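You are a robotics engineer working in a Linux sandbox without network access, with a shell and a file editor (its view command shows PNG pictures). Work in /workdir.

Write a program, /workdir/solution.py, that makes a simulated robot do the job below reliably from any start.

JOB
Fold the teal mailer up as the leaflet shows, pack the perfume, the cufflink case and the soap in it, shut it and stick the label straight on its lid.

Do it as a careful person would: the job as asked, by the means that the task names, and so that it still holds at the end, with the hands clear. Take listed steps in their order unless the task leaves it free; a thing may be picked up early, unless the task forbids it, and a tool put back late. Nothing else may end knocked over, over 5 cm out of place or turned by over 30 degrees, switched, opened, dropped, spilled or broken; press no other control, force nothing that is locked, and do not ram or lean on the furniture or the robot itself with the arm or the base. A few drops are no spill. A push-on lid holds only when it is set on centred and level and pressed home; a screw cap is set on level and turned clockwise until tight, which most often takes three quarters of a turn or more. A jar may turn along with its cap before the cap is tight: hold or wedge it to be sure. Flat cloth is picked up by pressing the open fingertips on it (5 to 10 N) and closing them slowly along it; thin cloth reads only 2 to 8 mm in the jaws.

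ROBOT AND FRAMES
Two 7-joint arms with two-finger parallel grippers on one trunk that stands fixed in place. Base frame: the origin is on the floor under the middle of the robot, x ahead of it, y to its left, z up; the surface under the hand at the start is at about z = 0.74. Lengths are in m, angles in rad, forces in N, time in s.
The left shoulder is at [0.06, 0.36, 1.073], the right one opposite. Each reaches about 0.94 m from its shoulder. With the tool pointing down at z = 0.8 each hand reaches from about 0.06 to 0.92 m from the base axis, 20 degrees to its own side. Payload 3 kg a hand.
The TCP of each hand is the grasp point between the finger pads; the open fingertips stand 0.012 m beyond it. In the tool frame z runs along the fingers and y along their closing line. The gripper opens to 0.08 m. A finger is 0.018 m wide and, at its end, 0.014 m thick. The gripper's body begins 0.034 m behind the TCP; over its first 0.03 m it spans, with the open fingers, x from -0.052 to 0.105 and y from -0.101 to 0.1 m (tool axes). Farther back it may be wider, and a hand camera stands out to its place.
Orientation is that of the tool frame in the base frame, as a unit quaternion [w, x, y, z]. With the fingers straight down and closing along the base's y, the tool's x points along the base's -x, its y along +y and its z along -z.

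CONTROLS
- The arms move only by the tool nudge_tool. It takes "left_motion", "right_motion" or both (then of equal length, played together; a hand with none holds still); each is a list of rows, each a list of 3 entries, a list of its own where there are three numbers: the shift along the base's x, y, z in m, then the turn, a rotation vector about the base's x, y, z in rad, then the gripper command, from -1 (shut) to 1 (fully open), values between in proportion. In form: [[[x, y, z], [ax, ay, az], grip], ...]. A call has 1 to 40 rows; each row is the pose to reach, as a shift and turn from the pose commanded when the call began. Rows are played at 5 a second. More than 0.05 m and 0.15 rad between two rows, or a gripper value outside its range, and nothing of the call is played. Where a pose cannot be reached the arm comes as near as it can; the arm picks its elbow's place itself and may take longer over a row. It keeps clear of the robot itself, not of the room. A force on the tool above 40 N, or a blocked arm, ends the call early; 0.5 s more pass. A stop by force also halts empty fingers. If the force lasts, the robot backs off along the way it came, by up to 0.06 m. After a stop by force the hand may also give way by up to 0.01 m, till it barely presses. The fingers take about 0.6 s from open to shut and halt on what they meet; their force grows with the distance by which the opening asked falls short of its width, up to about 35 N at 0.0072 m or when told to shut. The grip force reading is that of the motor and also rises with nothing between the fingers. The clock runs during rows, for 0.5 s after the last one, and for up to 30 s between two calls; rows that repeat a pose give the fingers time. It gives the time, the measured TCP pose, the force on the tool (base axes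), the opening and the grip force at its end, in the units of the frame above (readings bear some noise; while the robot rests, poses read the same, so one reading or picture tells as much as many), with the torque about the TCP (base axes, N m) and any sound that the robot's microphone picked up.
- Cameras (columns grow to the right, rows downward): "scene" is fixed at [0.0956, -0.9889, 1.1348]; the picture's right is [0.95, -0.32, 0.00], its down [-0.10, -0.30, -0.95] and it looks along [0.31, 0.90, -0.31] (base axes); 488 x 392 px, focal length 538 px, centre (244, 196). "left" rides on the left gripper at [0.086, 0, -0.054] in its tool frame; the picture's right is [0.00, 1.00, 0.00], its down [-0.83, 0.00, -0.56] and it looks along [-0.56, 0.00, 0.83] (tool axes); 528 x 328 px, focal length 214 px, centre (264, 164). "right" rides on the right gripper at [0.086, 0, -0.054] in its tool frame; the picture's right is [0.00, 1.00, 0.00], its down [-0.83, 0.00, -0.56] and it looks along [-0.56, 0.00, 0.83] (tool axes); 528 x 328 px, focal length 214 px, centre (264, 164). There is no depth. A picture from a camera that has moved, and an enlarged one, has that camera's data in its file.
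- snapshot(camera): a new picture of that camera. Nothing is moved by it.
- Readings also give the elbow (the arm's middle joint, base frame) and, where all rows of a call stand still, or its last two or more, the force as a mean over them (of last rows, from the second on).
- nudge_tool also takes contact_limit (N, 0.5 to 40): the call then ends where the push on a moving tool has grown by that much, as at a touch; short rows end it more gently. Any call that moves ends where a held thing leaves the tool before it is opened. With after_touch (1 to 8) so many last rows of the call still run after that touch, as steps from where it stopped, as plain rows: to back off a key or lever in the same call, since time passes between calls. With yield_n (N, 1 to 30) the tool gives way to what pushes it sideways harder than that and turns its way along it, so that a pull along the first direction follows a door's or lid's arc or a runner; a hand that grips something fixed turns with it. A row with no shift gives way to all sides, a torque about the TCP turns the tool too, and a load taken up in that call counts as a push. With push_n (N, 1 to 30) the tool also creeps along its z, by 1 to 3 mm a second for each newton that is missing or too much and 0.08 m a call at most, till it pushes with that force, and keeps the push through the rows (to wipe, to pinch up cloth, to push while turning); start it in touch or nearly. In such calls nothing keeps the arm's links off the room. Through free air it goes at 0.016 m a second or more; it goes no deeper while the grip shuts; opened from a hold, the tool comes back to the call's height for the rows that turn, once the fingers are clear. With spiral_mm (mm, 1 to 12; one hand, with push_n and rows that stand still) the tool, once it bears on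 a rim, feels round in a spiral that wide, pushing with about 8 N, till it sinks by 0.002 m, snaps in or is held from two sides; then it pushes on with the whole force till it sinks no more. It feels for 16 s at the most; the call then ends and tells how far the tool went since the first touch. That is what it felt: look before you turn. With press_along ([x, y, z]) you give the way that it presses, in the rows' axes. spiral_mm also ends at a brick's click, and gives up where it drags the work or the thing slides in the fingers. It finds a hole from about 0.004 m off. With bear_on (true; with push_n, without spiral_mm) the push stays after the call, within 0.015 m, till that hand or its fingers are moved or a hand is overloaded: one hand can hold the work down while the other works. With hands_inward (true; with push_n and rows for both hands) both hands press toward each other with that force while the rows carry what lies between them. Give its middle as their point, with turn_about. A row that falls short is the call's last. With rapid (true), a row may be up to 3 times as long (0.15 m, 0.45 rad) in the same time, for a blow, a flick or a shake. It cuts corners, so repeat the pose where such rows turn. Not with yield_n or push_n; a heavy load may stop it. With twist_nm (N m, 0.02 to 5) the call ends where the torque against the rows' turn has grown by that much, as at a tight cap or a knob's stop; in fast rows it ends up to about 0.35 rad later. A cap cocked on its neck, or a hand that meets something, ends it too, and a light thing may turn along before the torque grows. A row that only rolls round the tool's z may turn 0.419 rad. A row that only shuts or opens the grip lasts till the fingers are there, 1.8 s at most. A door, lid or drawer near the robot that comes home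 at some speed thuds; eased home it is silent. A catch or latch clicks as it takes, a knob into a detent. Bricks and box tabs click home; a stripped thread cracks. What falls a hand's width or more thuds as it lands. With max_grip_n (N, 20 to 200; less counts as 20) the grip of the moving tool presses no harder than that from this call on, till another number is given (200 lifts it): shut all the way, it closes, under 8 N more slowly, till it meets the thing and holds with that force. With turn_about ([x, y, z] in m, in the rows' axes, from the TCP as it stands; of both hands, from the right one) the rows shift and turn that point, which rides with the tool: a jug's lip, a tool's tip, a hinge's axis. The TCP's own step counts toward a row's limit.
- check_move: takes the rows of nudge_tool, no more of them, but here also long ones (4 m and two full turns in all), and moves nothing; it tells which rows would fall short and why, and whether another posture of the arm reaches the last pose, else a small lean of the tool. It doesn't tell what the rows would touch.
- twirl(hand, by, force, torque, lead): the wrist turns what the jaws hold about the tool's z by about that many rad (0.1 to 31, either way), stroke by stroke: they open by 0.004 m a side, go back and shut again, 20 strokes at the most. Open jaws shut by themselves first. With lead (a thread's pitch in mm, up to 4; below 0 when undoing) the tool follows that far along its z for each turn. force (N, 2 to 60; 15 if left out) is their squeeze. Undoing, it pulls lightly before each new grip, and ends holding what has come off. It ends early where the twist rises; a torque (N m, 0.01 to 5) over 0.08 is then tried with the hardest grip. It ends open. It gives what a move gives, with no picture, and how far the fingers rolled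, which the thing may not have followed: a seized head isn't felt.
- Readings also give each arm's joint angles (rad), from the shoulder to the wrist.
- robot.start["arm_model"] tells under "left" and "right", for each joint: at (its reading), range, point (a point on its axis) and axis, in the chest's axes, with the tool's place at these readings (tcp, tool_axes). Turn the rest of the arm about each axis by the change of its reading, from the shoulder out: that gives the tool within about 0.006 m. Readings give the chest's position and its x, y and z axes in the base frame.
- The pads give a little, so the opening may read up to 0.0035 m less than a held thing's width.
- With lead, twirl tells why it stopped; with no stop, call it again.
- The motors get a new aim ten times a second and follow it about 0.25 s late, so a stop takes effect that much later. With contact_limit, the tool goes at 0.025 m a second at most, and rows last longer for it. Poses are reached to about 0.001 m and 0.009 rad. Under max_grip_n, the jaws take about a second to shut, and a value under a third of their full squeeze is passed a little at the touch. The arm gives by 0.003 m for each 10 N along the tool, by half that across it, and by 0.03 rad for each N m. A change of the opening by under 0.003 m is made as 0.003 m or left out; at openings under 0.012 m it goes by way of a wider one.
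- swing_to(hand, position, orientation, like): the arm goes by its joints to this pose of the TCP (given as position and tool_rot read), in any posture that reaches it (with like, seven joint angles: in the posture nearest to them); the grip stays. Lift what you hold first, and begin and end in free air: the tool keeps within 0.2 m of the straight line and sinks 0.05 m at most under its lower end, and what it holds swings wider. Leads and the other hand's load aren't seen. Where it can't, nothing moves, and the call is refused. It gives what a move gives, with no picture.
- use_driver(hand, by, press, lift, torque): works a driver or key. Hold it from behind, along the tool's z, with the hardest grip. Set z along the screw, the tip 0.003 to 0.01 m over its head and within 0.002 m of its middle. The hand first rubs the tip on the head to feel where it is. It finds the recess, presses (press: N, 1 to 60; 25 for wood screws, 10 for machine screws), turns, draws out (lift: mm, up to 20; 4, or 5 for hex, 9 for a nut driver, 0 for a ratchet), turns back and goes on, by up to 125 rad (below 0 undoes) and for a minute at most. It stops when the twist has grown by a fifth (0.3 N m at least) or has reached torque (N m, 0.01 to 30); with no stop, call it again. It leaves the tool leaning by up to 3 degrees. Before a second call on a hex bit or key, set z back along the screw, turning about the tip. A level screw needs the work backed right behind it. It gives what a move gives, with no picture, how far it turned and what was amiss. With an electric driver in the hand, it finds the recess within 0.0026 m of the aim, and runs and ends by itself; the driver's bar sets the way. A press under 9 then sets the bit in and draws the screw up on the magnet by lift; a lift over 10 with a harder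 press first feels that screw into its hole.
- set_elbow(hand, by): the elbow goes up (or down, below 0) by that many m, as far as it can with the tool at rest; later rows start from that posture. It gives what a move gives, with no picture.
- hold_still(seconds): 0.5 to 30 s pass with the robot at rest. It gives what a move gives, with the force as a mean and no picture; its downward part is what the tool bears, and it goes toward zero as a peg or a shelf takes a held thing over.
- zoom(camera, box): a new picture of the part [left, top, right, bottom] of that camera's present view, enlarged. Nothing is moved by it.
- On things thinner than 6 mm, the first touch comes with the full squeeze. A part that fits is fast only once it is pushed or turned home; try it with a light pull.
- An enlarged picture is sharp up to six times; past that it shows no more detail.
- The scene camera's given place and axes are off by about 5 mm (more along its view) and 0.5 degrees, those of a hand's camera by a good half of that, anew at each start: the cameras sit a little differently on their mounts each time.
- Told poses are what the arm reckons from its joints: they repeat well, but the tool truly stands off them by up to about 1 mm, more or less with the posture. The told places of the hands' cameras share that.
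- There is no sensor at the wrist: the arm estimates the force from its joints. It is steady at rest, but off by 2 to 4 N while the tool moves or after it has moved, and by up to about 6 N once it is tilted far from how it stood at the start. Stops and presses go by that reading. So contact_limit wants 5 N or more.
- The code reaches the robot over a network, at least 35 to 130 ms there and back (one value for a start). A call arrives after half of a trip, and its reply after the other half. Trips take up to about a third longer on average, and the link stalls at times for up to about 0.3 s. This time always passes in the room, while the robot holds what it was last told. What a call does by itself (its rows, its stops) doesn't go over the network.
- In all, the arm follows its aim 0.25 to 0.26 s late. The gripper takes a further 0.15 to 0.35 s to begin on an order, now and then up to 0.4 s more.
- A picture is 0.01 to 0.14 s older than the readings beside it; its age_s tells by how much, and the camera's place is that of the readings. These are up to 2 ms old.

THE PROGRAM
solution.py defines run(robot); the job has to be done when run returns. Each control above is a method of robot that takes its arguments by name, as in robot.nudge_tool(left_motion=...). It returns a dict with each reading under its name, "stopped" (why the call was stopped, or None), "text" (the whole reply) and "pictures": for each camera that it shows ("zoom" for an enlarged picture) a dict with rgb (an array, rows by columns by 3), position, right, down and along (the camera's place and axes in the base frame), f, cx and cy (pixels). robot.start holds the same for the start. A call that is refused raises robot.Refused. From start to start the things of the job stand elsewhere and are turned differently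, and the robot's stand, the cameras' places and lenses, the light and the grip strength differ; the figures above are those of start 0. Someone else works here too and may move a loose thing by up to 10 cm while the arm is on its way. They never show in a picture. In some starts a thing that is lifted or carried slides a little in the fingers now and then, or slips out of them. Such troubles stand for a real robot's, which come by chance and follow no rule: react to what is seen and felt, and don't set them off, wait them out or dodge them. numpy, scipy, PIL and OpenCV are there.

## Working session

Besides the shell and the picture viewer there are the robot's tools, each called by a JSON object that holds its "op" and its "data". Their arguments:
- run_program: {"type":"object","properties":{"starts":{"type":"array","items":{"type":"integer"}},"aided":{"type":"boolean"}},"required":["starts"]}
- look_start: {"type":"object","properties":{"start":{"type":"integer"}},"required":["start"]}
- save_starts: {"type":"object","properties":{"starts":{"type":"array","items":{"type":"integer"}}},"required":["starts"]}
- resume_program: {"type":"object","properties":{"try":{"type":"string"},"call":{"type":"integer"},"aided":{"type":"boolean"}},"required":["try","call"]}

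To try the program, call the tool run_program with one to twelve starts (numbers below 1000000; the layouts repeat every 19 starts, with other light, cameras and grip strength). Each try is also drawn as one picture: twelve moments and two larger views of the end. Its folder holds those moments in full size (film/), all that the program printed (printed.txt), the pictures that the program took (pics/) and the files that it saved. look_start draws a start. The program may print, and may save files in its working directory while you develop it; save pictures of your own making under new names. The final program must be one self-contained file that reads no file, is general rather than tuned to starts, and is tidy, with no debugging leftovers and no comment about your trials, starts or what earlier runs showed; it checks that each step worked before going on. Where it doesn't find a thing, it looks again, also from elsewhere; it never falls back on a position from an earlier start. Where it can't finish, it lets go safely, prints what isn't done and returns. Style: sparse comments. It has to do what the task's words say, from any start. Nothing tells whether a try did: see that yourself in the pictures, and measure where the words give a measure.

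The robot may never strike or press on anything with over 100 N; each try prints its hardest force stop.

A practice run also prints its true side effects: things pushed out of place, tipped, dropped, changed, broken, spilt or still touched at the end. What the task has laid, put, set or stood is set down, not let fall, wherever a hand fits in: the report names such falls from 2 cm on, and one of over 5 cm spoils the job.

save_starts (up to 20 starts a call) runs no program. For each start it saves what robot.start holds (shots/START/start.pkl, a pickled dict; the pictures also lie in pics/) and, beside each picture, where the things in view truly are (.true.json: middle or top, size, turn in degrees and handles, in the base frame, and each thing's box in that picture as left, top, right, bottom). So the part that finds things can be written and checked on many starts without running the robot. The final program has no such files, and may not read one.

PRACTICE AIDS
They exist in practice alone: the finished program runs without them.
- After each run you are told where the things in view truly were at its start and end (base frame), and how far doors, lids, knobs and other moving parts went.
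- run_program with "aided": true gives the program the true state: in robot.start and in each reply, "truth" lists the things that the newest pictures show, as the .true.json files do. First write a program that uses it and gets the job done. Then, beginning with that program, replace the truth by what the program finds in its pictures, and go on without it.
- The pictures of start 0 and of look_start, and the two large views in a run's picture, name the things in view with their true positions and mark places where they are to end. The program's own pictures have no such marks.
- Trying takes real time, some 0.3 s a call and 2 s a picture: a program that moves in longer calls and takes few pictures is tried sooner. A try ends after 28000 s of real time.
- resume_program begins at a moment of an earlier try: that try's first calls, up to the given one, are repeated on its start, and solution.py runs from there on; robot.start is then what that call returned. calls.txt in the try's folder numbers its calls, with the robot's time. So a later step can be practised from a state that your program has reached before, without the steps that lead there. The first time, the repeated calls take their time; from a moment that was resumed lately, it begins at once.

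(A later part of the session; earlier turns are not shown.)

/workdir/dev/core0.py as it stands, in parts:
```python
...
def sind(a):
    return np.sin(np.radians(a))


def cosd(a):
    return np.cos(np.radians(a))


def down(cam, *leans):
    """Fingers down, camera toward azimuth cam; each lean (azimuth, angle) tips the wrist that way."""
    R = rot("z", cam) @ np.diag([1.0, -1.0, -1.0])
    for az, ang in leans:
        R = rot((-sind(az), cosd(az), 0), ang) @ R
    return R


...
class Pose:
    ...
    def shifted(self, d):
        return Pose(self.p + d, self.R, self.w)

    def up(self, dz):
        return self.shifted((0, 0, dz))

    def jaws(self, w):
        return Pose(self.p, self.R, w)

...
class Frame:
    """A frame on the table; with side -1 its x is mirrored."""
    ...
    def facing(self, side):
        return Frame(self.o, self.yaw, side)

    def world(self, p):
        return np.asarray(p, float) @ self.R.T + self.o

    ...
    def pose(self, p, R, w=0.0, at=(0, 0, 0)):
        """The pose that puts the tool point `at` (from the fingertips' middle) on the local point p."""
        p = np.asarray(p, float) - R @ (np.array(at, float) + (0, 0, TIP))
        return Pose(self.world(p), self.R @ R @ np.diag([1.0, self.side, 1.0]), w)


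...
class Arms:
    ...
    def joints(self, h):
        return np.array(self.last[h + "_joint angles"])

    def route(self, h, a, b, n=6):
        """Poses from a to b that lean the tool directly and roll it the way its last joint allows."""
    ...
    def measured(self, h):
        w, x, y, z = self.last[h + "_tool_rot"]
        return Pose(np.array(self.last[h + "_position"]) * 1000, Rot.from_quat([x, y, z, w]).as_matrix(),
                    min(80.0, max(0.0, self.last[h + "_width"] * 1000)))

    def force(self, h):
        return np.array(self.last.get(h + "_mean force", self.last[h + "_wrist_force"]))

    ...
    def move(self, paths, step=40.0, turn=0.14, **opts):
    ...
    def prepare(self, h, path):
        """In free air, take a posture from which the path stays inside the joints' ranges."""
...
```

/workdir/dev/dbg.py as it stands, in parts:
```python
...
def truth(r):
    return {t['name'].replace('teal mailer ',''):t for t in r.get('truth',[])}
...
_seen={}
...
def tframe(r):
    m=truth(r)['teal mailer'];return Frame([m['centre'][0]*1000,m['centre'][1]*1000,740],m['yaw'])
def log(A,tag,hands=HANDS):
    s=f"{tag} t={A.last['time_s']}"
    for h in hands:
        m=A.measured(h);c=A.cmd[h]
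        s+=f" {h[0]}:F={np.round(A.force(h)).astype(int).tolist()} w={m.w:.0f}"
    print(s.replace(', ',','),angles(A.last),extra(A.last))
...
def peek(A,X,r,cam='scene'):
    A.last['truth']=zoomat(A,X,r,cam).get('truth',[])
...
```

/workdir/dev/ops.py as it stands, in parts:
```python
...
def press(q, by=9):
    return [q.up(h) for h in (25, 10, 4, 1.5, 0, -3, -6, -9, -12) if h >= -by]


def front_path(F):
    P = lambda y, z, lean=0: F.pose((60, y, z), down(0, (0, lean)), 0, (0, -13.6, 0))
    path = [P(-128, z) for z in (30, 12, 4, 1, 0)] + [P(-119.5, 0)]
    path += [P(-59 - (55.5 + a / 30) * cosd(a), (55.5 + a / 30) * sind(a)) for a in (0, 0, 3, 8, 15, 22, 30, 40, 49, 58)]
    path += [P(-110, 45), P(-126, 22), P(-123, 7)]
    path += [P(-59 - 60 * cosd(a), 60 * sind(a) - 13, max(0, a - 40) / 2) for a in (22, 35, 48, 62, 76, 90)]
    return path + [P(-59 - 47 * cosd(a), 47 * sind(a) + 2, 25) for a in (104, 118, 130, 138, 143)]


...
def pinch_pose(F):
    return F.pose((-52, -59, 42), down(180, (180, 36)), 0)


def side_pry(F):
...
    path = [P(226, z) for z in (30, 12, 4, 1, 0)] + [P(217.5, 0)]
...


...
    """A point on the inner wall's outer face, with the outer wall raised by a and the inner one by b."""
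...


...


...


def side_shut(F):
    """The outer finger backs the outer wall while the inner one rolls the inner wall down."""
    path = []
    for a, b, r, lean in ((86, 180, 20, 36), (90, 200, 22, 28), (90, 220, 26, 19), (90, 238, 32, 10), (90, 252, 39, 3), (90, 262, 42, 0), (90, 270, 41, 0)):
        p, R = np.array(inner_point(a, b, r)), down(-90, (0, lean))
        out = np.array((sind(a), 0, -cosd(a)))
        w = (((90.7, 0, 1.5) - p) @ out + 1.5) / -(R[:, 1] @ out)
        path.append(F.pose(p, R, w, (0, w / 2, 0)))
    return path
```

{"op": "resume_program", "data": {"try": "030_start6", "call": 88, "aided": true}}

```text
start 6: the program ran to its end; ended at 186 s after 33 calls; force stops 0; side effects: gift mailer front is still touched; picture: runs/031_start6/film.png
truly, at the start (base frame, m): teal mailer middle [0.433, -0.085, 0.741], turned -94.0 degrees; perfume middle [0.56, 0.192, 0.751], turned -163.0 degrees; teal mailer inside top [0.437, -0.085, 0.743], turned -94.0 degrees; cufflink case middle [0.374, 0.243, 0.75], turned 105.0 degrees; soap middle [0.468, 0.248, 0.749], turned 98.0 degrees; label middle [0.567, -0.399, 0.815], turned -77.0 degrees; teal mailer left inner wall middle [0.446, 0.104, 0.741], turned to 0.0 degrees (shut 90.0, open 0.0); teal mailer left wall top middle [0.443, 0.071, 0.741], turned to 0.0 degrees (shut 90.0, open 0.0); teal mailer left back ear middle [0.528, 0.023, 0.741], turned to 0.0 degrees (shut 90.0, open 0.0); teal mailer left outer wall middle [0.441, 0.037, 0.741], turned to -0.0 degrees (shut 90.0, open 0.0); leaflet middle [0.808, 0.16, 0.873], turned -77.0 degrees; teal mailer right back ear middle [0.513, -0.204, 0.741], turned to 0.0 degrees (shut 90.0, open 0.0); teal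 mailer right outer wall middle [0.425, -0.206, 0.741], turned to -0.0 degrees (shut 90.0, open 0.0); teal mailer right wall top middle [0.422, -0.24, 0.741], turned to 0.0 degrees (shut 90.0, open 0.0); teal mailer left lid wing middle [0.618, 0.005, 0.741], turned to 0.0 degrees (shut 90.0, open 0.0); teal mailer right inner wall middle [0.42, -0.273, 0.741], turned to 0.0 degrees (shut 90.0, open 0.0)
truly, at the end (base frame, m): teal mailer middle [0.441, -0.019, 0.744], turned -90.0 degrees; perfume middle [0.56, 0.192, 0.751], turned -163.0 degrees; teal mailer inside top [0.445, -0.019, 0.745], turned -90.0 degrees; cufflink case middle [0.374, 0.243, 0.75], turned 105.0 degrees; soap middle [0.468, 0.248, 0.749], turned 98.0 degrees; label middle [0.567, -0.399, 0.815], turned -77.0 degrees; teal mailer left front ear middle [0.407, 0.076, 0.771], turned to 73.4 degrees (shut 90.0, open 0.0); teal mailer front wall middle [0.382, -0.019, 0.774], turned to 89.8 degrees (shut 90.0, open 0.0); teal mailer right front ear middle [0.405, -0.12, 0.776], turned to 58.3 degrees (shut 90.0, open 0.0); teal mailer right back ear middle [0.49, -0.113, 0.784], turned to 73.2 degrees (shut 90.0, open 0.0); teal mailer right outer wall middle [0.441, -0.141, 0.747], turned to 0.0 degrees (shut 90.0, open 0.0); teal mailer right inner wall middle [0.442, -0.189, 0.777], turned to 65.2 degrees (shut 90.0, open 0.0); teal mailer left outer wall middle [0.441, 0.102, 0.742], turned to 1.6 degrees (shut 90.0, open 0.0); teal mailer right wall top middle [0.442, -0.175, 0.748], turned to 2.3 degrees (shut 90.0, open 0.0); teal mailer right lid wing middle [0.551, -0.118, 0.855], turned to 0.1 degrees (shut 90.0, open 0.0); teal mailer left back ear middle [0.49, 0.077, 0.778],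 turned to 72.3 degrees (shut 90.0, open 0.0)
truly, parts that move: teal mailer left inner wall turns from 90 (shut) to 0 (open) degrees: 0 at the start, 0 to 0 on the way, 0 at the end; teal mailer left wall top turns from 90 (shut) to 0 (open) degrees: 0 at the start, 0 to 0 on the way, 0 at the end; teal mailer left back ear turns from 90 (shut) to 0 (open) degrees: 0 at the start, 0 to 72.3 on the way, 72.3 at the end; teal mailer left outer wall turns from 90 (shut) to 0 (open) degrees: -0 at the start, -0 to 1.6 on the way, 1.6 at the end; teal mailer right back ear turns from 90 (shut) to 0 (open) degrees: 0 at the start, 0 to 73.3 on the way, 73.2 at the end; teal mailer right outer wall turns from 90 (shut) to 0 (open) degrees: -0 at the start, -0 to 14.9 on the way, 0 at the end; teal mailer right wall top turns from 90 (shut) to 0 (open) degrees: 0 at the start, -0.1 to 15.1 on the way, 2.3 at the end; teal mailer left lid wing turns from 90 (shut) to 0 (open) degrees: 0 at the start, 0 to 0 on the way, 0 at the end
c0 t=161.5 r:F=[-1,-1,0] w=42 LFE=74 FW=90 RIW=32 LBE=72 BW=65 RFE=74 M=442,-17,742,-90,0 
c1 t=162.5 r:F=[-1,0,0] w=42 RIW=41 RWT=4 ROW=1 RBE=73 
c2 t=163.5 r:F=[-1,1,0] w=42 RIW=52 RWT=7 ROW=4 
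c3 t=164.5 r:F=[0,-2,0] w=42 RIW=60 RWT=10 ROW=8 
c4 t=165.5 r:F=[-2,0,-3] w=42 RIW=71 RWT=15 FW=89 ROW=15 
c5 t=166.6 r:F=[0,-1,0] w=42 RIW=58 FW=90 RWT=4 ROW=2 
c6 t=167.6 r:F=[0,0,0] w=42 RIW=72 RWT=9 ROW=5 
c7 t=168.6 r:F=[0,-1,1] w=42 RIW=96 RWT=12 ROW=6 
c8 t=169.6 r:F=[-2,-1,1] w=42 RIW=111 ROW=10 
s0 t=171.0 r:F=[-1,-1,1] w=25 RIW=117 ROW=9 RWT=11 
s1 t=172.2 r:F=[-1,0,2] w=28 RIW=127 
s2 t=173.4 r:F=[1,-1,5] w=30 RFE=77 ROW=0 RIW=70 RWT=2 
s3 t=175.2 r:F=[1,1,8] w=27 RFE=78 FW=91 RIW=65 
s4 t=176.4 r:F=[3,-1,14] w=24 FW=92 
s5 t=177.6 r:F=[-4,-2,29] w=20 RFE=80 
s6 t=178.9 r:F=[-4,-2,30] w=15 RFE=81 LID=-1 
s7 t=180.4 r:F=[-5,0,33] w=10 LFE=73 M=440,-17,741,-89,0 
sq t=181.9 r:F=[-4,-4,33] w=0 RFE=85 
resync right [ 1.3  2.5 14.5]
op t=184.4 r:F=[-3,4,1] w=39 RFE=64 FW=91 M=443,-17,741,-89,0 
resync right [ -1.   -2.2 -14.8]
up t=185.4 r:F=[-1,1,0] w=40 FW=90 RFE=58 LOW=2 M=441,-19,744,-90,2
```

```bash
cd /workdir; python3 - <<'E'
s=open('dev/ops.py').read()
a=s.index('def side_pry');b=s.index('def side_shut')
s=s[:a]+'''def side_pry(F):
    P = lambda x, z: F.pose((x, -2, z), down(-90), 0, (0, 13.6, 0))
    path = [P(226, z) for z in (30, 12, 4, 1, 0)] + [P(217.5, 0)]
    path += [P(155 + (57.5 + a / 30) * cosd(a), (57.5 + a / 30) * sind(a)) for a in (0, 0, 3, 8, 15, 22, 30, 42, 54, 66, 78, 90, 100)]
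    return path + [P(170, 64), P(200, 70)]


def inner_point(a, b, r, off=1.5):
    """A point on the inner wall's outer face, with the outer wall raised by a and the inner one by b."""
    top = a + max(0.14 * (b - a), 1.5 * (b - a) - 195)
    return (90.7 + 61.3 * cosd(a) + 6.5 * cosd(top) + r * cosd(b) + off * sind(b), -2,
            1.5 + 61.3 * sind(a) + 6.5 * sind(top) + r * sind(b) - off * cosd(b))


def side_lift(F):
    P = lambda a, b, r, w: F.pose(inner_point(a, b, r, 0), down(-90, (0, 90 - b)), w)
    path = [P(0, 56, 90, 44), P(0, 56, 60, 44), P(0, 58, 40, 44), P(0, 58, 40, 0)]
    path += [P(a, 58 + 0.44 * a, 40, 0) for a in (8, 20, 32, 44, 56, 68, 80, 84)]
    return path + [P(84, 95, 40, 30), P(70, 88, 72, 30)]


def side_raise(F):
    P = lambda a, off, lean, w, y, z: F.pose(inner_point(a, a, 0, off), down(-90, (0, lean)), w, (0, w / 2 + y, z))
    first = P(40, 1.5, 26, 0, 13.5, -13)
    return ([first.shifted(F.R @ d) for d in ((45, 0, 85), (45, 0, 30), (22, 0, 2))] + [first]
            + [P(a, 1.5, lean, 0, 13.5, -13) for a, lean in ((52, 30), (64, 34))]
            + [F.pose((x, -2, z), down(-90, (0, 38)), w, (0, w / 2 + 13.5, 0)) for x, z, w in ((104, 55, 10), (96, 57, 28), (94, 60, 28), (91, 70, 28), (80, 77, 28))])


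'''+s[b:]
s=s.replace('''((72, 165, 18, 35), (84, 182, 19, 33), (90, 200, 21, 27), (90, 220, 24, 19), (90, 238, 29, 10), (90, 252, 36, 3),
                          (90, 262, 38, 0), (90, 270, 38, 0))''','''((86, 180, 20, 36), (90, 200, 22, 28), (90, 220, 26, 19), (90, 238, 32, 10), (90, 252, 39, 3), (90, 262, 42, 0), (90, 270, 41, 0))''')
open('dev/ops.py','w').write(s)
E
cat > dev/e4.py <<'E'
def main(A,robot):
    W,H='right','left'
    F=Frame((442,-18,740),-90);A.cmd[H]=pinch_pose(Frame((440,-20,740),-90)).up(-3)
    P=side_pry(F);A.move({W:P[:-2]});log(A,'pry',[W])
    A.move({W:P[-2:]});log(A,'rel',[W])
    P=side_lift(F);A.move({W:P[:4]});log(A,'grip',[W])
    A.move({W:P[4:-2]});log(A,'lift',[W])
    A.move({W:P[-2:]});log(A,'rel',[W])
    P=side_raise(F)
    A.move({W:P[:3]})
    for i,q in enumerate(P[3:]):
        A.move({W:q},step=12);log(A,f'c{i}',[W])
    peek(A,F.world((90,0,30)),100)
    if _seen['ROW']<55: return
    for i,q in enumerate(side_shut(F)):
        A.move({W:[q,q]},step=8);log(A,f's{i}',[W])
        if i in(2,6): peek(A,F.world((90,0,30)),70);peek(A,F.world((80,0,20)),50,W)
    A.move({W:q.jaws(0)});log(A,'sq',[W])
    A.move({W:[q.jaws(0).up(-d) for d in(2,4,6,8)]});log(A,'push',[W])
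    A.move({W:q.jaws(40).up(-2)});log(A,'op',[W])
    A.move({W:q.jaws(40).up(70)});log(A,'up',[W])
    peek(A,F.world((70,0,30)),90)
E
./mk dev/ops.py dev/e4.py
```

```text
(no output)
```

{"op": "resume_program", "data": {"try": "030_start6", "call": 81, "aided": true}}

```text
start 6: the program ran to its end; ended at 182 s after 24 calls; force stops 1, the hardest at 49 N; side effects: gift mailer front is still touched; gift mailer right side is still touched; gift mailer right inner is still touched; picture: runs/032_start6/film.png
truly, at the start (base frame, m): teal mailer middle [0.433, -0.085, 0.741], turned -94.0 degrees; perfume middle [0.56, 0.192, 0.751], turned -163.0 degrees; teal mailer inside top [0.437, -0.085, 0.743], turned -94.0 degrees; cufflink case middle [0.374, 0.243, 0.75], turned 105.0 degrees; soap middle [0.468, 0.248, 0.749], turned 98.0 degrees; label middle [0.567, -0.399, 0.815], turned -77.0 degrees; teal mailer left inner wall middle [0.446, 0.104, 0.741], turned to 0.0 degrees (shut 90.0, open 0.0); teal mailer left wall top middle [0.443, 0.071, 0.741], turned to 0.0 degrees (shut 90.0, open 0.0); teal mailer left back ear middle [0.528, 0.023, 0.741], turned to 0.0 degrees (shut 90.0, open 0.0); teal mailer left outer wall middle [0.441, 0.037, 0.741], turned to -0.0 degrees (shut 90.0, open 0.0); leaflet middle [0.808, 0.16, 0.873], turned -77.0 degrees; teal mailer right back ear middle [0.513, -0.204, 0.741], turned to 0.0 degrees (shut 90.0, open 0.0); teal mailer right outer wall middle [0.425, -0.206, 0.741], turned to -0.0 degrees (shut 90.0, open 0.0); teal mailer right wall top middle [0.422, -0.24, 0.741], turned to 0.0 degrees (shut 90.0, open 0.0); teal mailer left lid wing middle [0.618, 0.005, 0.741],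 turned to 0.0 degrees (shut 90.0, open 0.0); teal mailer right inner wall middle [0.42, -0.273, 0.741], turned to 0.0 degrees (shut 90.0, open 0.0)
truly, at the end (base frame, m): teal mailer middle [0.444, -0.015, 0.742], turned -89.0 degrees; perfume middle [0.56, 0.192, 0.751], turned -163.0 degrees; teal mailer inside top [0.448, -0.015, 0.743], turned -89.0 degrees; cufflink case middle [0.374, 0.243, 0.75], turned 105.0 degrees; soap middle [0.468, 0.248, 0.749], turned 98.0 degrees; label middle [0.567, -0.399, 0.815], turned -77.0 degrees; teal mailer right wall top middle [0.445, -0.105, 0.806], turned to 11.3 degrees (shut 90.0, open 0.0); teal mailer right inner wall middle [0.445, -0.079, 0.794], turned to 108.7 degrees (shut 90.0, open 0.0); teal mailer right outer wall middle [0.445, -0.106, 0.772], turned to 89.9 degrees (shut 90.0, open 0.0); teal mailer right front ear middle [0.412, -0.103, 0.771], turned to 89.6 degrees (shut 90.0, open 0.0); teal mailer left front ear middle [0.409, 0.079, 0.771], turned to 73.5 degrees (shut 90.0, open 0.0); teal mailer right back ear middle [0.492, -0.102, 0.779], turned to 89.7 degrees (shut 90.0, open 0.0); teal mailer front wall middle [0.385, -0.016, 0.772], turned to 89.5 degrees (shut 90.0, open 0.0); teal mailer left outer wall middle [0.442, 0.106, 0.742], turned to 0.8 degrees (shut 90.0, open 0.0); teal mailer left back ear middle [0.491, 0.081, 0.778], turned to 72.3 degrees (shut 90.0, open 0.0); teal mailer back wall middle [0.516, -0.014, 0.769], turned to 65.6 degrees (shut 90.0, open 0.0)
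truly, parts that move: teal mailer left inner wall turns from 90 (shut) to 0 (open) degrees: 0 at the start, 0 to 0 on the way, 0 at the end; teal mailer left wall top turns from 90 (shut) to 0 (open) degrees: 0 at the start, 0 to 0 on the way, 0 at the end; teal mailer left back ear turns from 90 (shut) to 0 (open) degrees: 0 at the start, 0 to 72.3 on the way, 72.3 at the end; teal mailer left outer wall turns from 90 (shut) to 0 (open) degrees: -0 at the start, -0 to 0.9 on the way, 0.8 at the end; teal mailer right back ear turns from 90 (shut) to 0 (open) degrees: 0 at the start, 0 to 91.6 on the way, 89.7 at the end; teal mailer right outer wall turns from 90 (shut) to 0 (open) degrees: -0 at the start, -0 to 90.4 on the way, 89.9 at the end; teal mailer right wall top turns from 90 (shut) to 0 (open) degrees: 0 at the start, -1.6 to 14 on the way, 11.3 at the end; teal mailer left lid wing turns from 90 (shut) to 0 (open) degrees: 0 at the start, 0 to 0 on the way, 0 at the end
pry t=156.5 r:F=[1,-2,3] w=0 RIW=92 LFE=74 FW=90 RWT=11 RFE=74 RBE=73 LBE=72 M=442,-16,742,-90,0 
rel t=157.5 r:F=[-1,0,0] w=0 RIW=44 RWT=1 BW=65 
grip t=160.7 r:F=[0,2,1] w=3 RIW=54 RWT=4 
lift t=162.9 r:F=[-1,-1,0] w=3 RIW=14 RWT=-2 ROW=84 RBE=86 RFE=89 LOW=1 M=443,-18,742,-90,1 
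rel t=164.4 r:F=[-1,0,-1] w=30 RIW=42 RWT=2 RBE=73 RFE=85 ROW=36 
c0 t=167.2 r:F=[0,0,1] w=0 RWT=8 RIW=74 ROW=37 M=442,-15,741,-90,0 
c1 t=168.2 r:F=[-1,0,2] w=0 RWT=5 ROW=51 RIW=60 RFE=86 
c2 t=169.2 r:F=[-2,0,0] w=0 RWT=3 ROW=65 RIW=45 RFE=88 RBE=77 M=442,-17,741,-90,0 
c3 t=170.5 r:F=[0,0,0] w=10 RWT=2 ROW=77 RFE=89 RIW=43 RBE=83 
c4 t=171.8 r:F=[-1,-1,0] w=28 ROW=86 RBE=88 RIW=42 
c5 t=172.6 r:F=[-1,0,0] w=28 ROW=88 
c6 t=173.4 r:F=[-1,-2,-1] w=28 ROW=90 RFE=90 RBE=90 
c7 t=174.4 r:F=[-1,-2,0] w=28 RWT=6 RIW=46 RBE=91 
s0 t=176.0 r:F=[0,-2,3] w=28 RWT=12 RIW=69 RBE=92 M=443,-15,741,-89,0 
s1 t=177.2 r:F=[-2,0,4] w=28 RWT=14 RIW=93 
s2 t=178.4 r:F=[-2,0,13] w=25 RWT=13 RIW=106 RBE=91 
s3 t=180.5 r:F=[-10,1,35] w=24 RWT=14 BW=66 
resync left [2.8 2.3 2.9]
resync right [ 2.4  3.4 25.7]
TROUBLE call 24 stopped in row 2 (right hand): the force on the tool passed its limit at 49 N (the readings are from after the stop); the commanded pose is now the measured one
```

```bash
cd /workdir; ./zs 3 1; sed -n '82,112p' runs/032_start6/calls.txt | tr '\n' ';'
```

```text
82 156.5 s nudge_tool;83 157.5 s nudge_tool;84 160.7 s nudge_tool;85 162.9 s nudge_tool;86 164.4 s nudge_tool;87 166.2 s nudge_tool;88 167.2 s nudge_tool;89 168.2 s nudge_tool;90 169.2 s nudge_tool;91 170.5 s nudge_tool;92 171.8 s nudge_tool;93 172.6 s nudge_tool;94 173.4 s nudge_tool;95 174.4 s nudge_tool;96 174.5 s snapshot;97 174.6 s zoom;98 176.0 s nudge_tool;99 177.2 s nudge_tool;100 178.4 s nudge_tool;101 178.5 s zoom;102 178.6 s snapshot;103 178.8 s zoom;104 180.5 s nudge_tool;105 181.4 s nudge_tool;
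```

View /tmp/m.png

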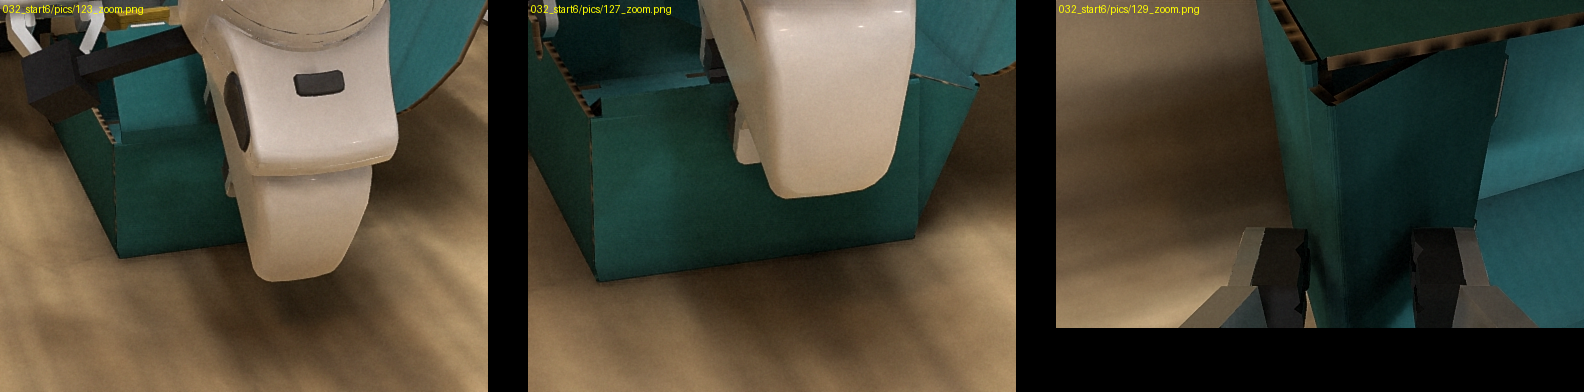

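```bash
cd /workdir; cat >> dev/ops.py <<'E'


def ear_press(F):
    """Level fingers lie on the far ears' slopes and draw them together, which stands both walls upright."""
    return [F.pose((-101, 0, z), down(0, (180, 68)), w, (-8.8, 0, -8)) for z, w in
            ((100, 46), (74, 46), (66, 46), (62, 46), (59.5, 38), (57, 30), (54.5, 22), (52, 14), (47, 0))]
E
cat > dev/e4.py <<'E'
def main(A,robot):
    W,H='right','left'
    F=Frame((443,-16,740),-90);g=pinch_pose(F)
    A.move({H:[g.jaws(0),g.jaws(44),g.jaws(44).up(60)],W:A.cmd[W].shifted(F.R@(60,0,0))});log(A,'free')
    P=ear_press(F);R=A.route(H,A.cmd[H],F.pose((-170,-60,140),down(-90,(180,40)),46))
    A.move({H:R});A.prepare(H,P)
    A.move({H:[P[0].shifted(F.R@(-50,0,0)),P[1].shifted(F.R@(-20,0,4))]+P[1:3]});log(A,'over',[H]);print(A.joints(H))
    for i,q in enumerate(P[3:]):
        A.move({H:q});log(A,f'e{i}',[H])
    peek(A,F.world((-90,0,50)),80)
    P=side_raise(F)
    A.move({W:P[:3]})
    A.move({W:P[3:]},step=12);log(A,'raised')
    if _seen['ROW']<55 or _seen['BW']<80: return
    for i,q in enumerate(side_shut(F)):
        A.move({W:[q,q]},step=8);log(A,f's{i}',[W])
        if i in(6,): peek(A,F.world((80,0,20)),70,W)
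    A.move({W:q.jaws(0)});log(A,'sq',[W])
    A.move({W:[q.jaws(0).up(-d) for d in(2,4,6,8)]});log(A,'push',[W])
    A.move({W:q.jaws(40).up(-2)});log(A,'op',[W])
    A.move({W:q.jaws(40).up(70)});log(A,'up',[W])
    peek(A,F.world((70,0,30)),90)
E
./mk dev/ops.py dev/e4.py
```

```text
(no output)
```

{"op": "resume_program", "data": {"try": "032_start6", "call": 86, "aided": true}}

```text
start 6: the program ran to its end; ended at 186 s after 13 calls; force stops 0; side effects: gift mailer right inner is still touched; gift mailer left front ear is still touched; gift mailer left dust is still touched; gift mailer left back ear is still touched; picture: runs/033_start6/film.png
truly, at the start (base frame, m): teal mailer middle [0.433, -0.085, 0.741], turned -94.0 degrees; perfume middle [0.56, 0.192, 0.751], turned -163.0 degrees; teal mailer inside top [0.437, -0.085, 0.743], turned -94.0 degrees; cufflink case middle [0.374, 0.243, 0.75], turned 105.0 degrees; soap middle [0.468, 0.248, 0.749], turned 98.0 degrees; label middle [0.567, -0.399, 0.815], turned -77.0 degrees; teal mailer left inner wall middle [0.446, 0.104, 0.741], turned to 0.0 degrees (shut 90.0, open 0.0); teal mailer left wall top middle [0.443, 0.071, 0.741], turned to 0.0 degrees (shut 90.0, open 0.0); teal mailer left back ear middle [0.528, 0.023, 0.741], turned to 0.0 degrees (shut 90.0, open 0.0); teal mailer left outer wall middle [0.441, 0.037, 0.741], turned to -0.0 degrees (shut 90.0, open 0.0); leaflet middle [0.808, 0.16, 0.873], turned -77.0 degrees; teal mailer right back ear middle [0.513, -0.204, 0.741], turned to 0.0 degrees (shut 90.0, open 0.0); teal mailer right outer wall middle [0.425, -0.206, 0.741], turned to -0.0 degrees (shut 90.0, open 0.0); teal mailer right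 wall top middle [0.422, -0.24, 0.741], turned to 0.0 degrees (shut 90.0, open 0.0); teal mailer left lid wing middle [0.618, 0.005, 0.741], turned to 0.0 degrees (shut 90.0, open 0.0); teal mailer right inner wall middle [0.42, -0.273, 0.741], turned to 0.0 degrees (shut 90.0, open 0.0)
truly, at the end (base frame, m): teal mailer middle [0.442, 0.008, 0.743], turned -91.0 degrees; perfume middle [0.56, 0.192, 0.751], turned -163.0 degrees; cufflink case middle [0.372, 0.248, 0.75], turned 108.0 degrees; label middle [0.567, -0.399, 0.815], turned -77.0 degrees; teal mailer right wall top middle [0.441, -0.102, 0.803], turned to 4.7 degrees (shut 90.0, open 0.0); teal mailer right inner wall middle [0.441, -0.084, 0.83], turned to 52.0 degrees (shut 90.0, open 0.0); teal mailer left front ear middle [0.397, 0.1, 0.781], turned to 80.5 degrees (shut 90.0, open 0.0); teal mailer right outer wall middle [0.441, -0.092, 0.771], turned to 72.9 degrees (shut 90.0, open 0.0); teal mailer left back ear middle [0.49, 0.102, 0.781], turned to 72.3 degrees (shut 90.0, open 0.0); teal mailer left outer wall middle [0.443, 0.129, 0.745], turned to -0.1 degrees (shut 90.0, open 0.0); teal mailer right front ear middle [0.395, -0.083, 0.778], turned to 81.9 degrees (shut 90.0, open 0.0); teal mailer right back ear middle [0.487, -0.084, 0.778], turned to 81.8 degrees (shut 90.0, open 0.0); teal mailer left wall top middle [0.443, 0.163, 0.745], turned to 0.0 degrees (shut 90.0, open 0.0); teal mailer front wall middle [0.371, 0.008, 0.771], turned to 67.8 degrees (shut 90.0, open 0.0); teal mailer back wall middle [0.513, 0.007, 0.771], turned to 67.3 degrees (shut 90.0, open 0.0); teal mailer left lid wing middle [0.537, 0.104, 0.859], turned to 32.3 degrees (shut 90.0, open 0.0)
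truly, parts that move: teal mailer left inner wall turns from 90 (shut) to 0 (open) degrees: 0 at the start, 0 to 0 on the way, 0 at the end; teal mailer left wall top turns from 90 (shut) to 0 (open) degrees: 0 at the start, 0 to 0 on the way, 0 at the end; teal mailer left back ear turns from 90 (shut) to 0 (open) degrees: 0 at the start, 0 to 72.4 on the way, 72.3 at the end; teal mailer left outer wall turns from 90 (shut) to 0 (open) degrees: -0 at the start, -0.1 to 0.8 on the way, -0.1 at the end; teal mailer right back ear turns from 90 (shut) to 0 (open) degrees: 0 at the start, 0 to 86.5 on the way, 81.8 at the end; teal mailer right outer wall turns from 90 (shut) to 0 (open) degrees: -0 at the start, -0 to 83.6 on the way, 72.9 at the end; teal mailer right wall top turns from 90 (shut) to 0 (open) degrees: 0 at the start, -1.6 to 10.7 on the way, 4.7 at the end; teal mailer left lid wing turns from 90 (shut) to 0 (open) degrees: 0 at the start, 0 to 32.3 on the way, 32.3 at the end
resync left [-1.4  0.3 -4.2]
resync right [ 0.2  1.3 -0.1]
free t=166.4 l:F=[2,0,0] w=44 r:F=[-1,0,0] w=30 LFE=74 RIW=42 FW=75 RWT=2 LBE=72 LOW=1 ROW=36 RFE=74 RBE=73 M=443,-16,741,-90,0 
over t=173.0 l:F=[2,-1,3] w=44 LLW=22 BW=65 
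[-0.995  1.222  1.204  2.534  0.923  0.126  0.522]
e0 t=173.8 l:F=[0,-1,4] w=44  
e1 t=175.1 l:F=[-1,0,6] w=38 LFE=73 FW=76 BW=69 
e2 t=176.4 l:F=[0,0,7] w=30 LFE=72 LBE=71 FW=78 BW=73 
e3 t=177.7 l:F=[0,1,9] w=21 FW=81 BW=77 
e4 t=179.0 l:F=[1,1,8] w=14 FW=82 BW=80 
e5 t=180.3 l:F=[1,-2,4] w=0 LFE=71 BW=85 FW=75 
resync left [-0.6 -1.1  1. ]
raised t=185.5 l:F=[0,0,0] w=0 r:F=[-1,1,1] w=28 RWT=5 RIW=52 LFE=80 ROW=73 LBE=72 LOW=0 RFE=82 RBE=82 FW=68 BW=67 M=442,8,743,-91,1
```

```bash
cd /workdir; cat > dev/e5.py <<'E'
def main(A,robot):
    W,H='left','right'
    F=tframe(robot.start).facing(-1)
    h=F.pose((-110,28,3),down(-90),80);P=front_path(F)
    A.move({W:A.route(W,A.cmd[W],P[0].up(60)),H:A.route(H,A.cmd[H],h.up(80))})
    A.move({W:P[:5],H:press(h)});log(A,'hold')
    A.move({W:P[5:16]});log(A,'pry')
    A.move({W:P[16:19]});log(A,'re',[W])
    A.move({W:P[19:25]},step=12);log(A,'90')
    A.move({W:P[25:-2]},step=12);log(A,'130',[W])
    Q=lambda a:F.pose((60,-59-47*cosd(a),47*sind(a)+2),down(0,(0,25)),0,(0,-13.6,0))
    for a in(138,143,148,153,158,163,168):
        A.move({W:Q(a)});log(A,f'f{a}',[W])
        if np.linalg.norm(A.force(W))>22: break
    peek(A,F.world((30,-30,30)),90,W)
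    A.move({W:[Q(a)]*25});log(A,'held',[W])
    A.move({W:[Q(b) for b in(140,120,100,85,70)]+[Q(70).up(60)]},step=20);log(A,'rel')
    A.last=robot.hold_still(seconds=20);peek(A,F.world((30,-30,30)),90,W);log(A,'later')
E
./mk dev/ops.py dev/e5.py
```

```text
(no output)
```

{"op": "run_program", "data": {"starts": [12], "aided": true}}

```text
start 12: the program ran to its end; ended at 9 s after 3 calls; force stops 1, the hardest at 40 N; side effects: gift mailer is still touched; picture: runs/034_start12/film.png
truly, at the start (base frame, m): teal mailer middle [0.519, 0.013, 0.741], turned -117.0 degrees; perfume middle [0.721, 0.167, 0.751], turned 149.0 degrees; teal mailer inside top [0.523, 0.011, 0.743], turned -117.0 degrees; cufflink case middle [0.647, 0.266, 0.75], turned 118.0 degrees; soap middle [0.458, 0.368, 0.749], turned 159.0 degrees; label middle [0.664, -0.324, 0.815], turned -97.0 degrees; teal mailer right back ear middle [0.547, -0.128, 0.741], turned to 0.0 degrees (shut 90.0, open 0.0); teal mailer right lid wing middle [0.633, -0.158, 0.741], turned to 0.0 degrees (shut 90.0, open 0.0); label feeder middle [0.705, -0.33, 0.777], turned -97.0 degrees; teal mailer right wall top middle [0.449, -0.126, 0.741], turned to 0.0 degrees (shut 90.0, open 0.0); teal mailer right inner wall middle [0.434, -0.155, 0.741], turned to 0.0 degrees (shut 90.0, open 0.0); teal mailer right outer wall middle [0.464, -0.095, 0.741], turned to -0.0 degrees (shut 90.0, open 0.0); teal mailer lid middle [0.678, -0.067, 0.741], turned to -0.0 degrees (shut 90.0, open 0.0); teal mailer back wall middle [0.599, -0.027, 0.741], turned to -0.0 degrees (shut 90.0, open 0.0); teal mailer tuck flap middle [0.753, -0.104, 0.741], turned to -0.0 degrees (shut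 90.0, open 0.0); teal mailer left front ear middle [0.491, 0.154, 0.741], turned to -0.0 degrees (shut 90.0, open 0.0)
truly, at the end (base frame, m): teal mailer middle [0.521, 0.013, 0.742], turned -117.0 degrees; perfume middle [0.721, 0.167, 0.751], turned 149.0 degrees; teal mailer inside top [0.525, 0.011, 0.743], turned -117.0 degrees; cufflink case middle [0.647, 0.266, 0.75], turned 118.0 degrees; soap middle [0.458, 0.368, 0.749], turned 159.0 degrees; label middle [0.664, -0.324, 0.815], turned -97.0 degrees; teal mailer right outer wall middle [0.465, -0.095, 0.741], turned to -0.0 degrees (shut 90.0, open 0.0); teal mailer right wall top middle [0.45, -0.125, 0.742], turned to 0.0 degrees (shut 90.0, open 0.0); teal mailer right back ear middle [0.547, -0.129, 0.742], turned to 0.4 degrees (shut 90.0, open 0.0); teal mailer left front ear middle [0.496, 0.154, 0.742], turned to 0.0 degrees (shut 90.0, open 0.0); teal mailer front wall middle [0.442, 0.054, 0.742], turned to 0.0 degrees (shut 90.0, open 0.0); teal mailer right inner wall middle [0.434, -0.155, 0.742], turned to 0.0 degrees (shut 90.0, open 0.0); teal mailer right front ear middle [0.391, -0.047, 0.742], turned to 0.0 degrees (shut 90.0, open 0.0); teal mailer back wall middle [0.601, -0.029, 0.742], turned to -0.0 degrees (shut 90.0, open 0.0); teal mailer left outer wall middle [0.577, 0.121, 0.742], turned to 0.0 degrees (shut 90.0, open 0.0); teal mailer right lid wing middle [0.633, -0.16, 0.742], turned to 0.3 degrees (shut 90.0, open 0.0)
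truly, parts that move: teal mailer right back ear turns from 90 (shut) to 0 (open) degrees: 0 at the start, 0 to 0.4 on the way, 0.4 at the end; teal mailer right lid wing turns from 90 (shut) to 0 (open) degrees: 0 at the start, 0 to 0.3 on the way, 0.3 at the end; teal mailer right wall top turns from 90 (shut) to 0 (open) degrees: 0 at the start, 0 to 0 on the way, 0 at the end; teal mailer right inner wall turns from 90 (shut) to 0 (open) degrees: 0 at the start, 0 to 0 on the way, 0 at the end; teal mailer right outer wall turns from 90 (shut) to 0 (open) degrees: -0 at the start, -0 to -0 on the way, -0 at the end; teal mailer lid turns from 90 (shut) to 0 (open) degrees: -0 at the start, -0 to -0 on the way, -0 at the end; teal mailer back wall turns from 90 (shut) to 0 (open) degrees: -0 at the start, -0 to -0 on the way, -0 at the end; teal mailer tuck flap turns from 90 (shut) to 0 (open) degrees: -0 at the start, -0 to -0 on the way, -0 at the end
hold t=6.2 l:F=[0,0,2] w=0 r:F=[-7,-7,23] w=80  M=519,13,741,-117,0 
resync left [-20.3  11.4 -30.7]
resync right [ 2.1 -0.3  9.1]
TROUBLE call 3 stopped in row 9 (right hand): the force on the tool passed its limit at 40 N (the readings are from after the stop); the commanded pose is now the measured one
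```

```bash
cd /workdir; python3 - <<'E'
s=open('dev/e5.py').read()
s=s.replace("H:press(h)}","H:press(h,6)}").replace("    A.move({W:P[5:16]});log(A,'pry')\n","    for i in range(5,16,2): A.move({W:P[i:min(i+2,16)]});log(A,'pry')\n").replace("(-110,28,3)","(-92,20,3)").replace("F.pose((60,","F.pose((72,")
open('dev/e5.py','w').write(s)
s=open('dev/ops.py').read()
s=s.replace("F.pose((60, y, z)","F.pose((72, y, z)")
open('dev/ops.py','w').write(s)
E
./mk dev/ops.py dev/e5.py
```

```text
(no output)
```

{"op": "run_program", "data": {"starts": [12], "aided": true}}

```text
start 12: the program ran to its end; ended at 52 s after 25 calls; force stops 0; side effects: gift mailer is still touched; gift mailer right side is still touched; picture: runs/035_start12/film.png
truly, at the start (base frame, m): teal mailer middle [0.519, 0.013, 0.741], turned -117.0 degrees; perfume middle [0.721, 0.167, 0.751], turned 149.0 degrees; teal mailer inside top [0.523, 0.011, 0.743], turned -117.0 degrees; cufflink case middle [0.647, 0.266, 0.75], turned 118.0 degrees; soap middle [0.458, 0.368, 0.749], turned 159.0 degrees; label middle [0.664, -0.324, 0.815], turned -97.0 degrees; teal mailer right back ear middle [0.547, -0.128, 0.741], turned to 0.0 degrees (shut 90.0, open 0.0); teal mailer right lid wing middle [0.633, -0.158, 0.741], turned to 0.0 degrees (shut 90.0, open 0.0); label feeder middle [0.705, -0.33, 0.777], turned -97.0 degrees; teal mailer right wall top middle [0.449, -0.126, 0.741], turned to 0.0 degrees (shut 90.0, open 0.0); teal mailer right inner wall middle [0.434, -0.155, 0.741], turned to 0.0 degrees (shut 90.0, open 0.0); teal mailer right outer wall middle [0.464, -0.095, 0.741], turned to -0.0 degrees (shut 90.0, open 0.0); teal mailer lid middle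 [0.678, -0.067, 0.741], turned to -0.0 degrees (shut 90.0, open 0.0); teal mailer back wall middle [0.599, -0.027, 0.741], turned to -0.0 degrees (shut 90.0, open 0.0); teal mailer tuck flap middle [0.753, -0.104, 0.741], turned to -0.0 degrees (shut 90.0, open 0.0); teal mailer left front ear middle [0.491, 0.154, 0.741], turned to -0.0 degrees (shut 90.0, open 0.0)
truly, at the end (base frame, m): teal mailer middle [0.522, 0.013, 0.741], turned -117.0 degrees; perfume middle [0.721, 0.167, 0.751], turned 149.0 degrees; teal mailer inside top [0.525, 0.011, 0.743], turned -117.0 degrees; cufflink case middle [0.647, 0.266, 0.75], turned 118.0 degrees; soap middle [0.458, 0.368, 0.749], turned 159.0 degrees; label middle [0.664, -0.324, 0.815], turned -97.0 degrees; teal mailer right outer wall middle [0.466, -0.095, 0.741], turned to -0.0 degrees (shut 90.0, open 0.0); teal mailer right wall top middle [0.45, -0.125, 0.741], turned to 0.1 degrees (shut 90.0, open 0.0); teal mailer right back ear middle [0.548, -0.129, 0.742], turned to 0.0 degrees (shut 90.0, open 0.0); teal mailer right inner wall middle [0.435, -0.155, 0.742], turned to -0.0 degrees (shut 90.0, open 0.0); teal mailer right front ear middle [0.391, -0.048, 0.742], turned to 0.0 degrees (shut 90.0, open 0.0); teal mailer back wall middle [0.601, -0.028, 0.741], turned to 0.0 degrees (shut 90.0, open 0.0); teal mailer left front ear middle [0.495, 0.154, 0.742], turned to 0.0 degrees (shut 90.0, open 0.0); teal mailer front wall middle [0.442, 0.054, 0.742], turned to 0.2 degrees (shut 90.0, open 0.0); teal mailer left outer wall middle [0.577, 0.121, 0.741], turned to -0.0 degrees (shut 90.0, open 0.0); teal mailer right lid wing middle [0.634, -0.16, 0.742], turned to 0.0 degrees (shut 90.0, open 0.0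)
truly, parts that move: teal mailer right back ear turns from 90 (shut) to 0 (open) degrees: 0 at the start, 0 to 0 on the way, 0 at the end; teal mailer right lid wing turns from 90 (shut) to 0 (open) degrees: 0 at the start, 0 to 0 on the way, 0 at the end; teal mailer right wall top turns from 90 (shut) to 0 (open) degrees: 0 at the start, 0 to 0.1 on the way, 0.1 at the end; teal mailer right inner wall turns from 90 (shut) to 0 (open) degrees: 0 at the start, 0 to 0 on the way, -0 at the end; teal mailer right outer wall turns from 90 (shut) to 0 (open) degrees: -0 at the start, -0 to -0 on the way, -0 at the end; teal mailer lid turns from 90 (shut) to 0 (open) degrees: -0 at the start, -0 to -0 on the way, -0 at the end; teal mailer back wall turns from 90 (shut) to 0 (open) degrees: -0 at the start, -0 to -0 on the way, 0 at the end; teal mailer tuck flap turns from 90 (shut) to 0 (open) degrees: -0 at the start, -0 to -0 on the way, -0 at the end
hold t=6.0 l:F=[0,0,2] w=0 r:F=[-5,-5,15] w=80  M=519,13,741,-117,0 
pry t=7.0 l:F=[-4,6,2] w=0 r:F=[-2,-6,14] w=80  M=521,13,741,-117,0 
pry t=8.1 l:F=[-3,3,-1] w=0 r:F=[-2,-6,14] w=80 FW=2 
pry t=9.1 l:F=[0,1,0] w=0 r:F=[-2,-5,13] w=80 FW=0 
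pry t=10.1 l:F=[-1,0,1] w=0 r:F=[-2,-5,14] w=80  
pry t=11.1 l:F=[-3,0,1] w=0 r:F=[-2,-5,14] w=80  
pry t=12.1 l:F=[-3,0,1] w=0 r:F=[-2,-5,14] w=80  
re t=13.3 l:F=[-2,0,2] w=0  
90 t=16.1 l:F=[-2,-1,2] w=0 r:F=[-3,-6,15] w=80  
130 t=17.4 l:F=[-2,0,3] w=0  
f138 t=18.3 l:F=[-2,-1,3] w=0  
f143 t=19.1 l:F=[-1,-1,3] w=0  
f148 t=20.0 l:F=[-2,-1,2] w=0  
f153 t=20.8 l:F=[-2,-1,3] w=0  
f158 t=21.6 l:F=[-2,-1,2] w=0  
f163 t=22.4 l:F=[-2,-1,3] w=0  
f168 t=23.2 l:F=[-2,-2,2] w=0  
held t=29.1 l:F=[-2,-2,3] w=0  
rel t=31.5 l:F=[-1,0,2] w=0 r:F=[-1,-4,12] w=80  
later t=52.1 l:F=[-2,0,2] w=0 r:F=[-2,-5,14] w=80
```

```bash
cd /workdir; cat > dev/e6.py <<'E'
def main(A,robot):
    W,H='left','right'
    F=tframe(robot.start).facing(-1)
    h=F.pose((-20,170,3),down(-90),80)
    P=lambda y,z,t=0:F.pose((30,y,z+27*max(0,sind(t))),down(0,(-90,t)),0,(0,-13.6,0))
    A.move({W:A.route(W,A.cmd[W],P(-130,60)),H:A.route(H,A.cmd[H],h.up(80))})
    A.move({W:[P(-128,z) for z in(30,12,4)],H:press(h,6)});log(A,'hold')
    for z in(2,1,0,-1,-2):
        A.move({W:P(-128,z)});print(z,round(A.measured(W).p[2]-752.4,1),A.force(W)[2],end=' | ')
    print()
    for z0,i,t,slow in((0,2,0,0),(0,4,0,0),(0,6,0,0),(-1.5,2,0,0),(-1.5,4,0,0),(-1.5,6,0,0),(0,2,0,1),(0,4,0,1),(1,4,0,0),(1,6,0,0),(0,4,2,0),(0,4,-4,0),(0,2,-4,0),(0,8,0,0)):
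        F=tframe(A.last).facing(-1);r=60.5-i
        A.move({W:[P(-126,4,t),P(-126,z0,t),P(-119.5,z0,t)]+[P(-59-r,z0,t)]*2})
        m=A.measured(W);e=(m.p-A.cmd[W].p)@F.R;f=A.force(W)@F.R
        A.move({W:[P(-59-r*cosd(a),r*sind(a),t) for a in((1,2,3,4.5,6,8,10,12) if slow else(3,8,12))]})
        print(z0,i,t,slow,'defl',np.round(e,1),'F',np.round(f),'->',truth(A.last).get('front wall',{}).get('now'),truth(A.last)['teal mailer']['tilt'],np.round((A.measured(W).p-A.cmd[W].p)@F.R,1))
        if (z0,i,t,slow) in((0,6,0,0),(-1.5,4,0,0)): peek(A,F.world((38,-117,12)),18,W)
        A.move({W:[P(-126,10)]})
E
./mk dev/ops.py dev/e6.py
```

```text
(no output)
```

{"op": "run_program", "data": {"starts": [12], "aided": true}}

```text
start 12: the program ran to its end; ended at 23 s after 19 calls; force stops 1, the hardest at 50 N; side effects: gift mailer lid is still touched; picture: runs/036_start12/film.png
truly, at the start (base frame, m): teal mailer middle [0.519, 0.013, 0.741], turned -117.0 degrees; perfume middle [0.721, 0.167, 0.751], turned 149.0 degrees; teal mailer inside top [0.523, 0.011, 0.743], turned -117.0 degrees; cufflink case middle [0.647, 0.266, 0.75], turned 118.0 degrees; soap middle [0.458, 0.368, 0.749], turned 159.0 degrees; label middle [0.664, -0.324, 0.815], turned -97.0 degrees; teal mailer right back ear middle [0.547, -0.128, 0.741], turned to 0.0 degrees (shut 90.0, open 0.0); teal mailer right lid wing middle [0.633, -0.158, 0.741], turned to 0.0 degrees (shut 90.0, open 0.0); label feeder middle [0.705, -0.33, 0.777], turned -97.0 degrees; teal mailer right wall top middle [0.449, -0.126, 0.741], turned to 0.0 degrees (shut 90.0, open 0.0); teal mailer right inner wall middle [0.434, -0.155, 0.741], turned to 0.0 degrees (shut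 90.0, open 0.0); teal mailer right outer wall middle [0.464, -0.095, 0.741], turned to -0.0 degrees (shut 90.0, open 0.0); teal mailer lid middle [0.678, -0.067, 0.741], turned to -0.0 degrees (shut 90.0, open 0.0); teal mailer back wall middle [0.599, -0.027, 0.741], turned to -0.0 degrees (shut 90.0, open 0.0); teal mailer tuck flap middle [0.753, -0.104, 0.741], turned to -0.0 degrees (shut 90.0, open 0.0); teal mailer left front ear middle [0.491, 0.154, 0.741], turned to -0.0 degrees (shut 90.0, open 0.0)
truly, at the end (base frame, m): teal mailer middle [0.523, 0.013, 0.742], turned -117.0 degrees; perfume middle [0.721, 0.167, 0.751], turned 149.0 degrees; teal mailer inside top [0.527, 0.011, 0.743], turned -117.0 degrees; cufflink case middle [0.647, 0.266, 0.75], turned 118.0 degrees; label middle [0.664, -0.324, 0.815], turned -97.0 degrees; teal mailer lid middle [0.681, -0.068, 0.741], turned to 0.1 degrees (shut 90.0, open 0.0); teal mailer front wall middle [0.444, 0.054, 0.742], turned to -0.0 degrees (shut 90.0, open 0.0); teal mailer right lid wing middle [0.635, -0.16, 0.742], turned to 0.0 degrees (shut 90.0, open 0.0); teal mailer back wall middle [0.603, -0.028, 0.742], turned to -0.1 degrees (shut 90.0, open 0.0); teal mailer tuck flap middle [0.756, -0.107, 0.742], turned to 0.0 degrees (shut 90.0, open 0.0); teal mailer left front ear middle [0.497, 0.154, 0.742], turned to -0.0 degrees (shut 90.0, open 0.0); teal mailer left lid wing middle [0.729, 0.022, 0.742], turned to 0.0 degrees (shut 90.0, open 0.0); teal mailer right back ear middle [0.55, -0.129, 0.742], turned to 0.0 degrees (shut 90.0, open 0.0); teal mailer right front ear middle [0.393, -0.048, 0.742], turned to -0.0 degrees (shut 90.0, open 0.0); teal mailer left back ear middle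 [0.654, 0.074, 0.742], turned to 0.0 degrees (shut 90.0, open 0.0); teal mailer left outer wall middle [0.579, 0.121, 0.742], turned to -0.0 degrees (shut 90.0, open 0.0)
truly, parts that move: teal mailer right back ear turns from 90 (shut) to 0 (open) degrees: 0 at the start, 0 to 0 on the way, 0 at the end; teal mailer right lid wing turns from 90 (shut) to 0 (open) degrees: 0 at the start, 0 to 0 on the way, 0 at the end; teal mailer right wall top turns from 90 (shut) to 0 (open) degrees: 0 at the start, 0 to 0 on the way, 0 at the end; teal mailer right inner wall turns from 90 (shut) to 0 (open) degrees: 0 at the start, 0 to 0 on the way, 0 at the end; teal mailer right outer wall turns from 90 (shut) to 0 (open) degrees: -0 at the start, -0 to -0 on the way, -0 at the end; teal mailer lid turns from 90 (shut) to 0 (open) degrees: -0 at the start, -0 to 1.8 on the way, 0.1 at the end; teal mailer back wall turns from 90 (shut) to 0 (open) degrees: -0 at the start, -0.1 to 1.6 on the way, -0.1 at the end; teal mailer tuck flap turns from 90 (shut) to 0 (open) degrees: -0 at the start, -0 to -0 on the way, 0 at the end
hold t=6.0 l:F=[0,0,2] w=0 r:F=[-4,-3,12] w=80  M=519,13,742,-117,0 
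2 2.6 1.8 | 1 1.3 2.0 | 0 0.2 2.3 | -1 0.1 4.1 | -2 0.1 7.6 | 
0 2 0 0 defl [ 0.3 -0.9 -0.1] F [-1. -4.  2.] -> -0.0 3 [ 0.5 -0.9  0.5]
0 4 0 0 defl [ 0.3 -2.2  0.2] F [-1. -7.  4.] -> -0.0 3 [ 0.7 -2.6 -1.6]
0 6 0 0 defl [ 0.4 -2.7  0.3] F [  1. -12.   5.] -> -0.0 3 [ 0.7 -3.2 -1.5]
resync left [-7.6  3.2  1.5]
resync right [ 3.5 -0.6  6.1]
TROUBLE call 19 stopped in row 4 (left hand): the force on the tool passed its limit at 50 N (the readings are from after the stop); the commanded pose is now the measured one
```

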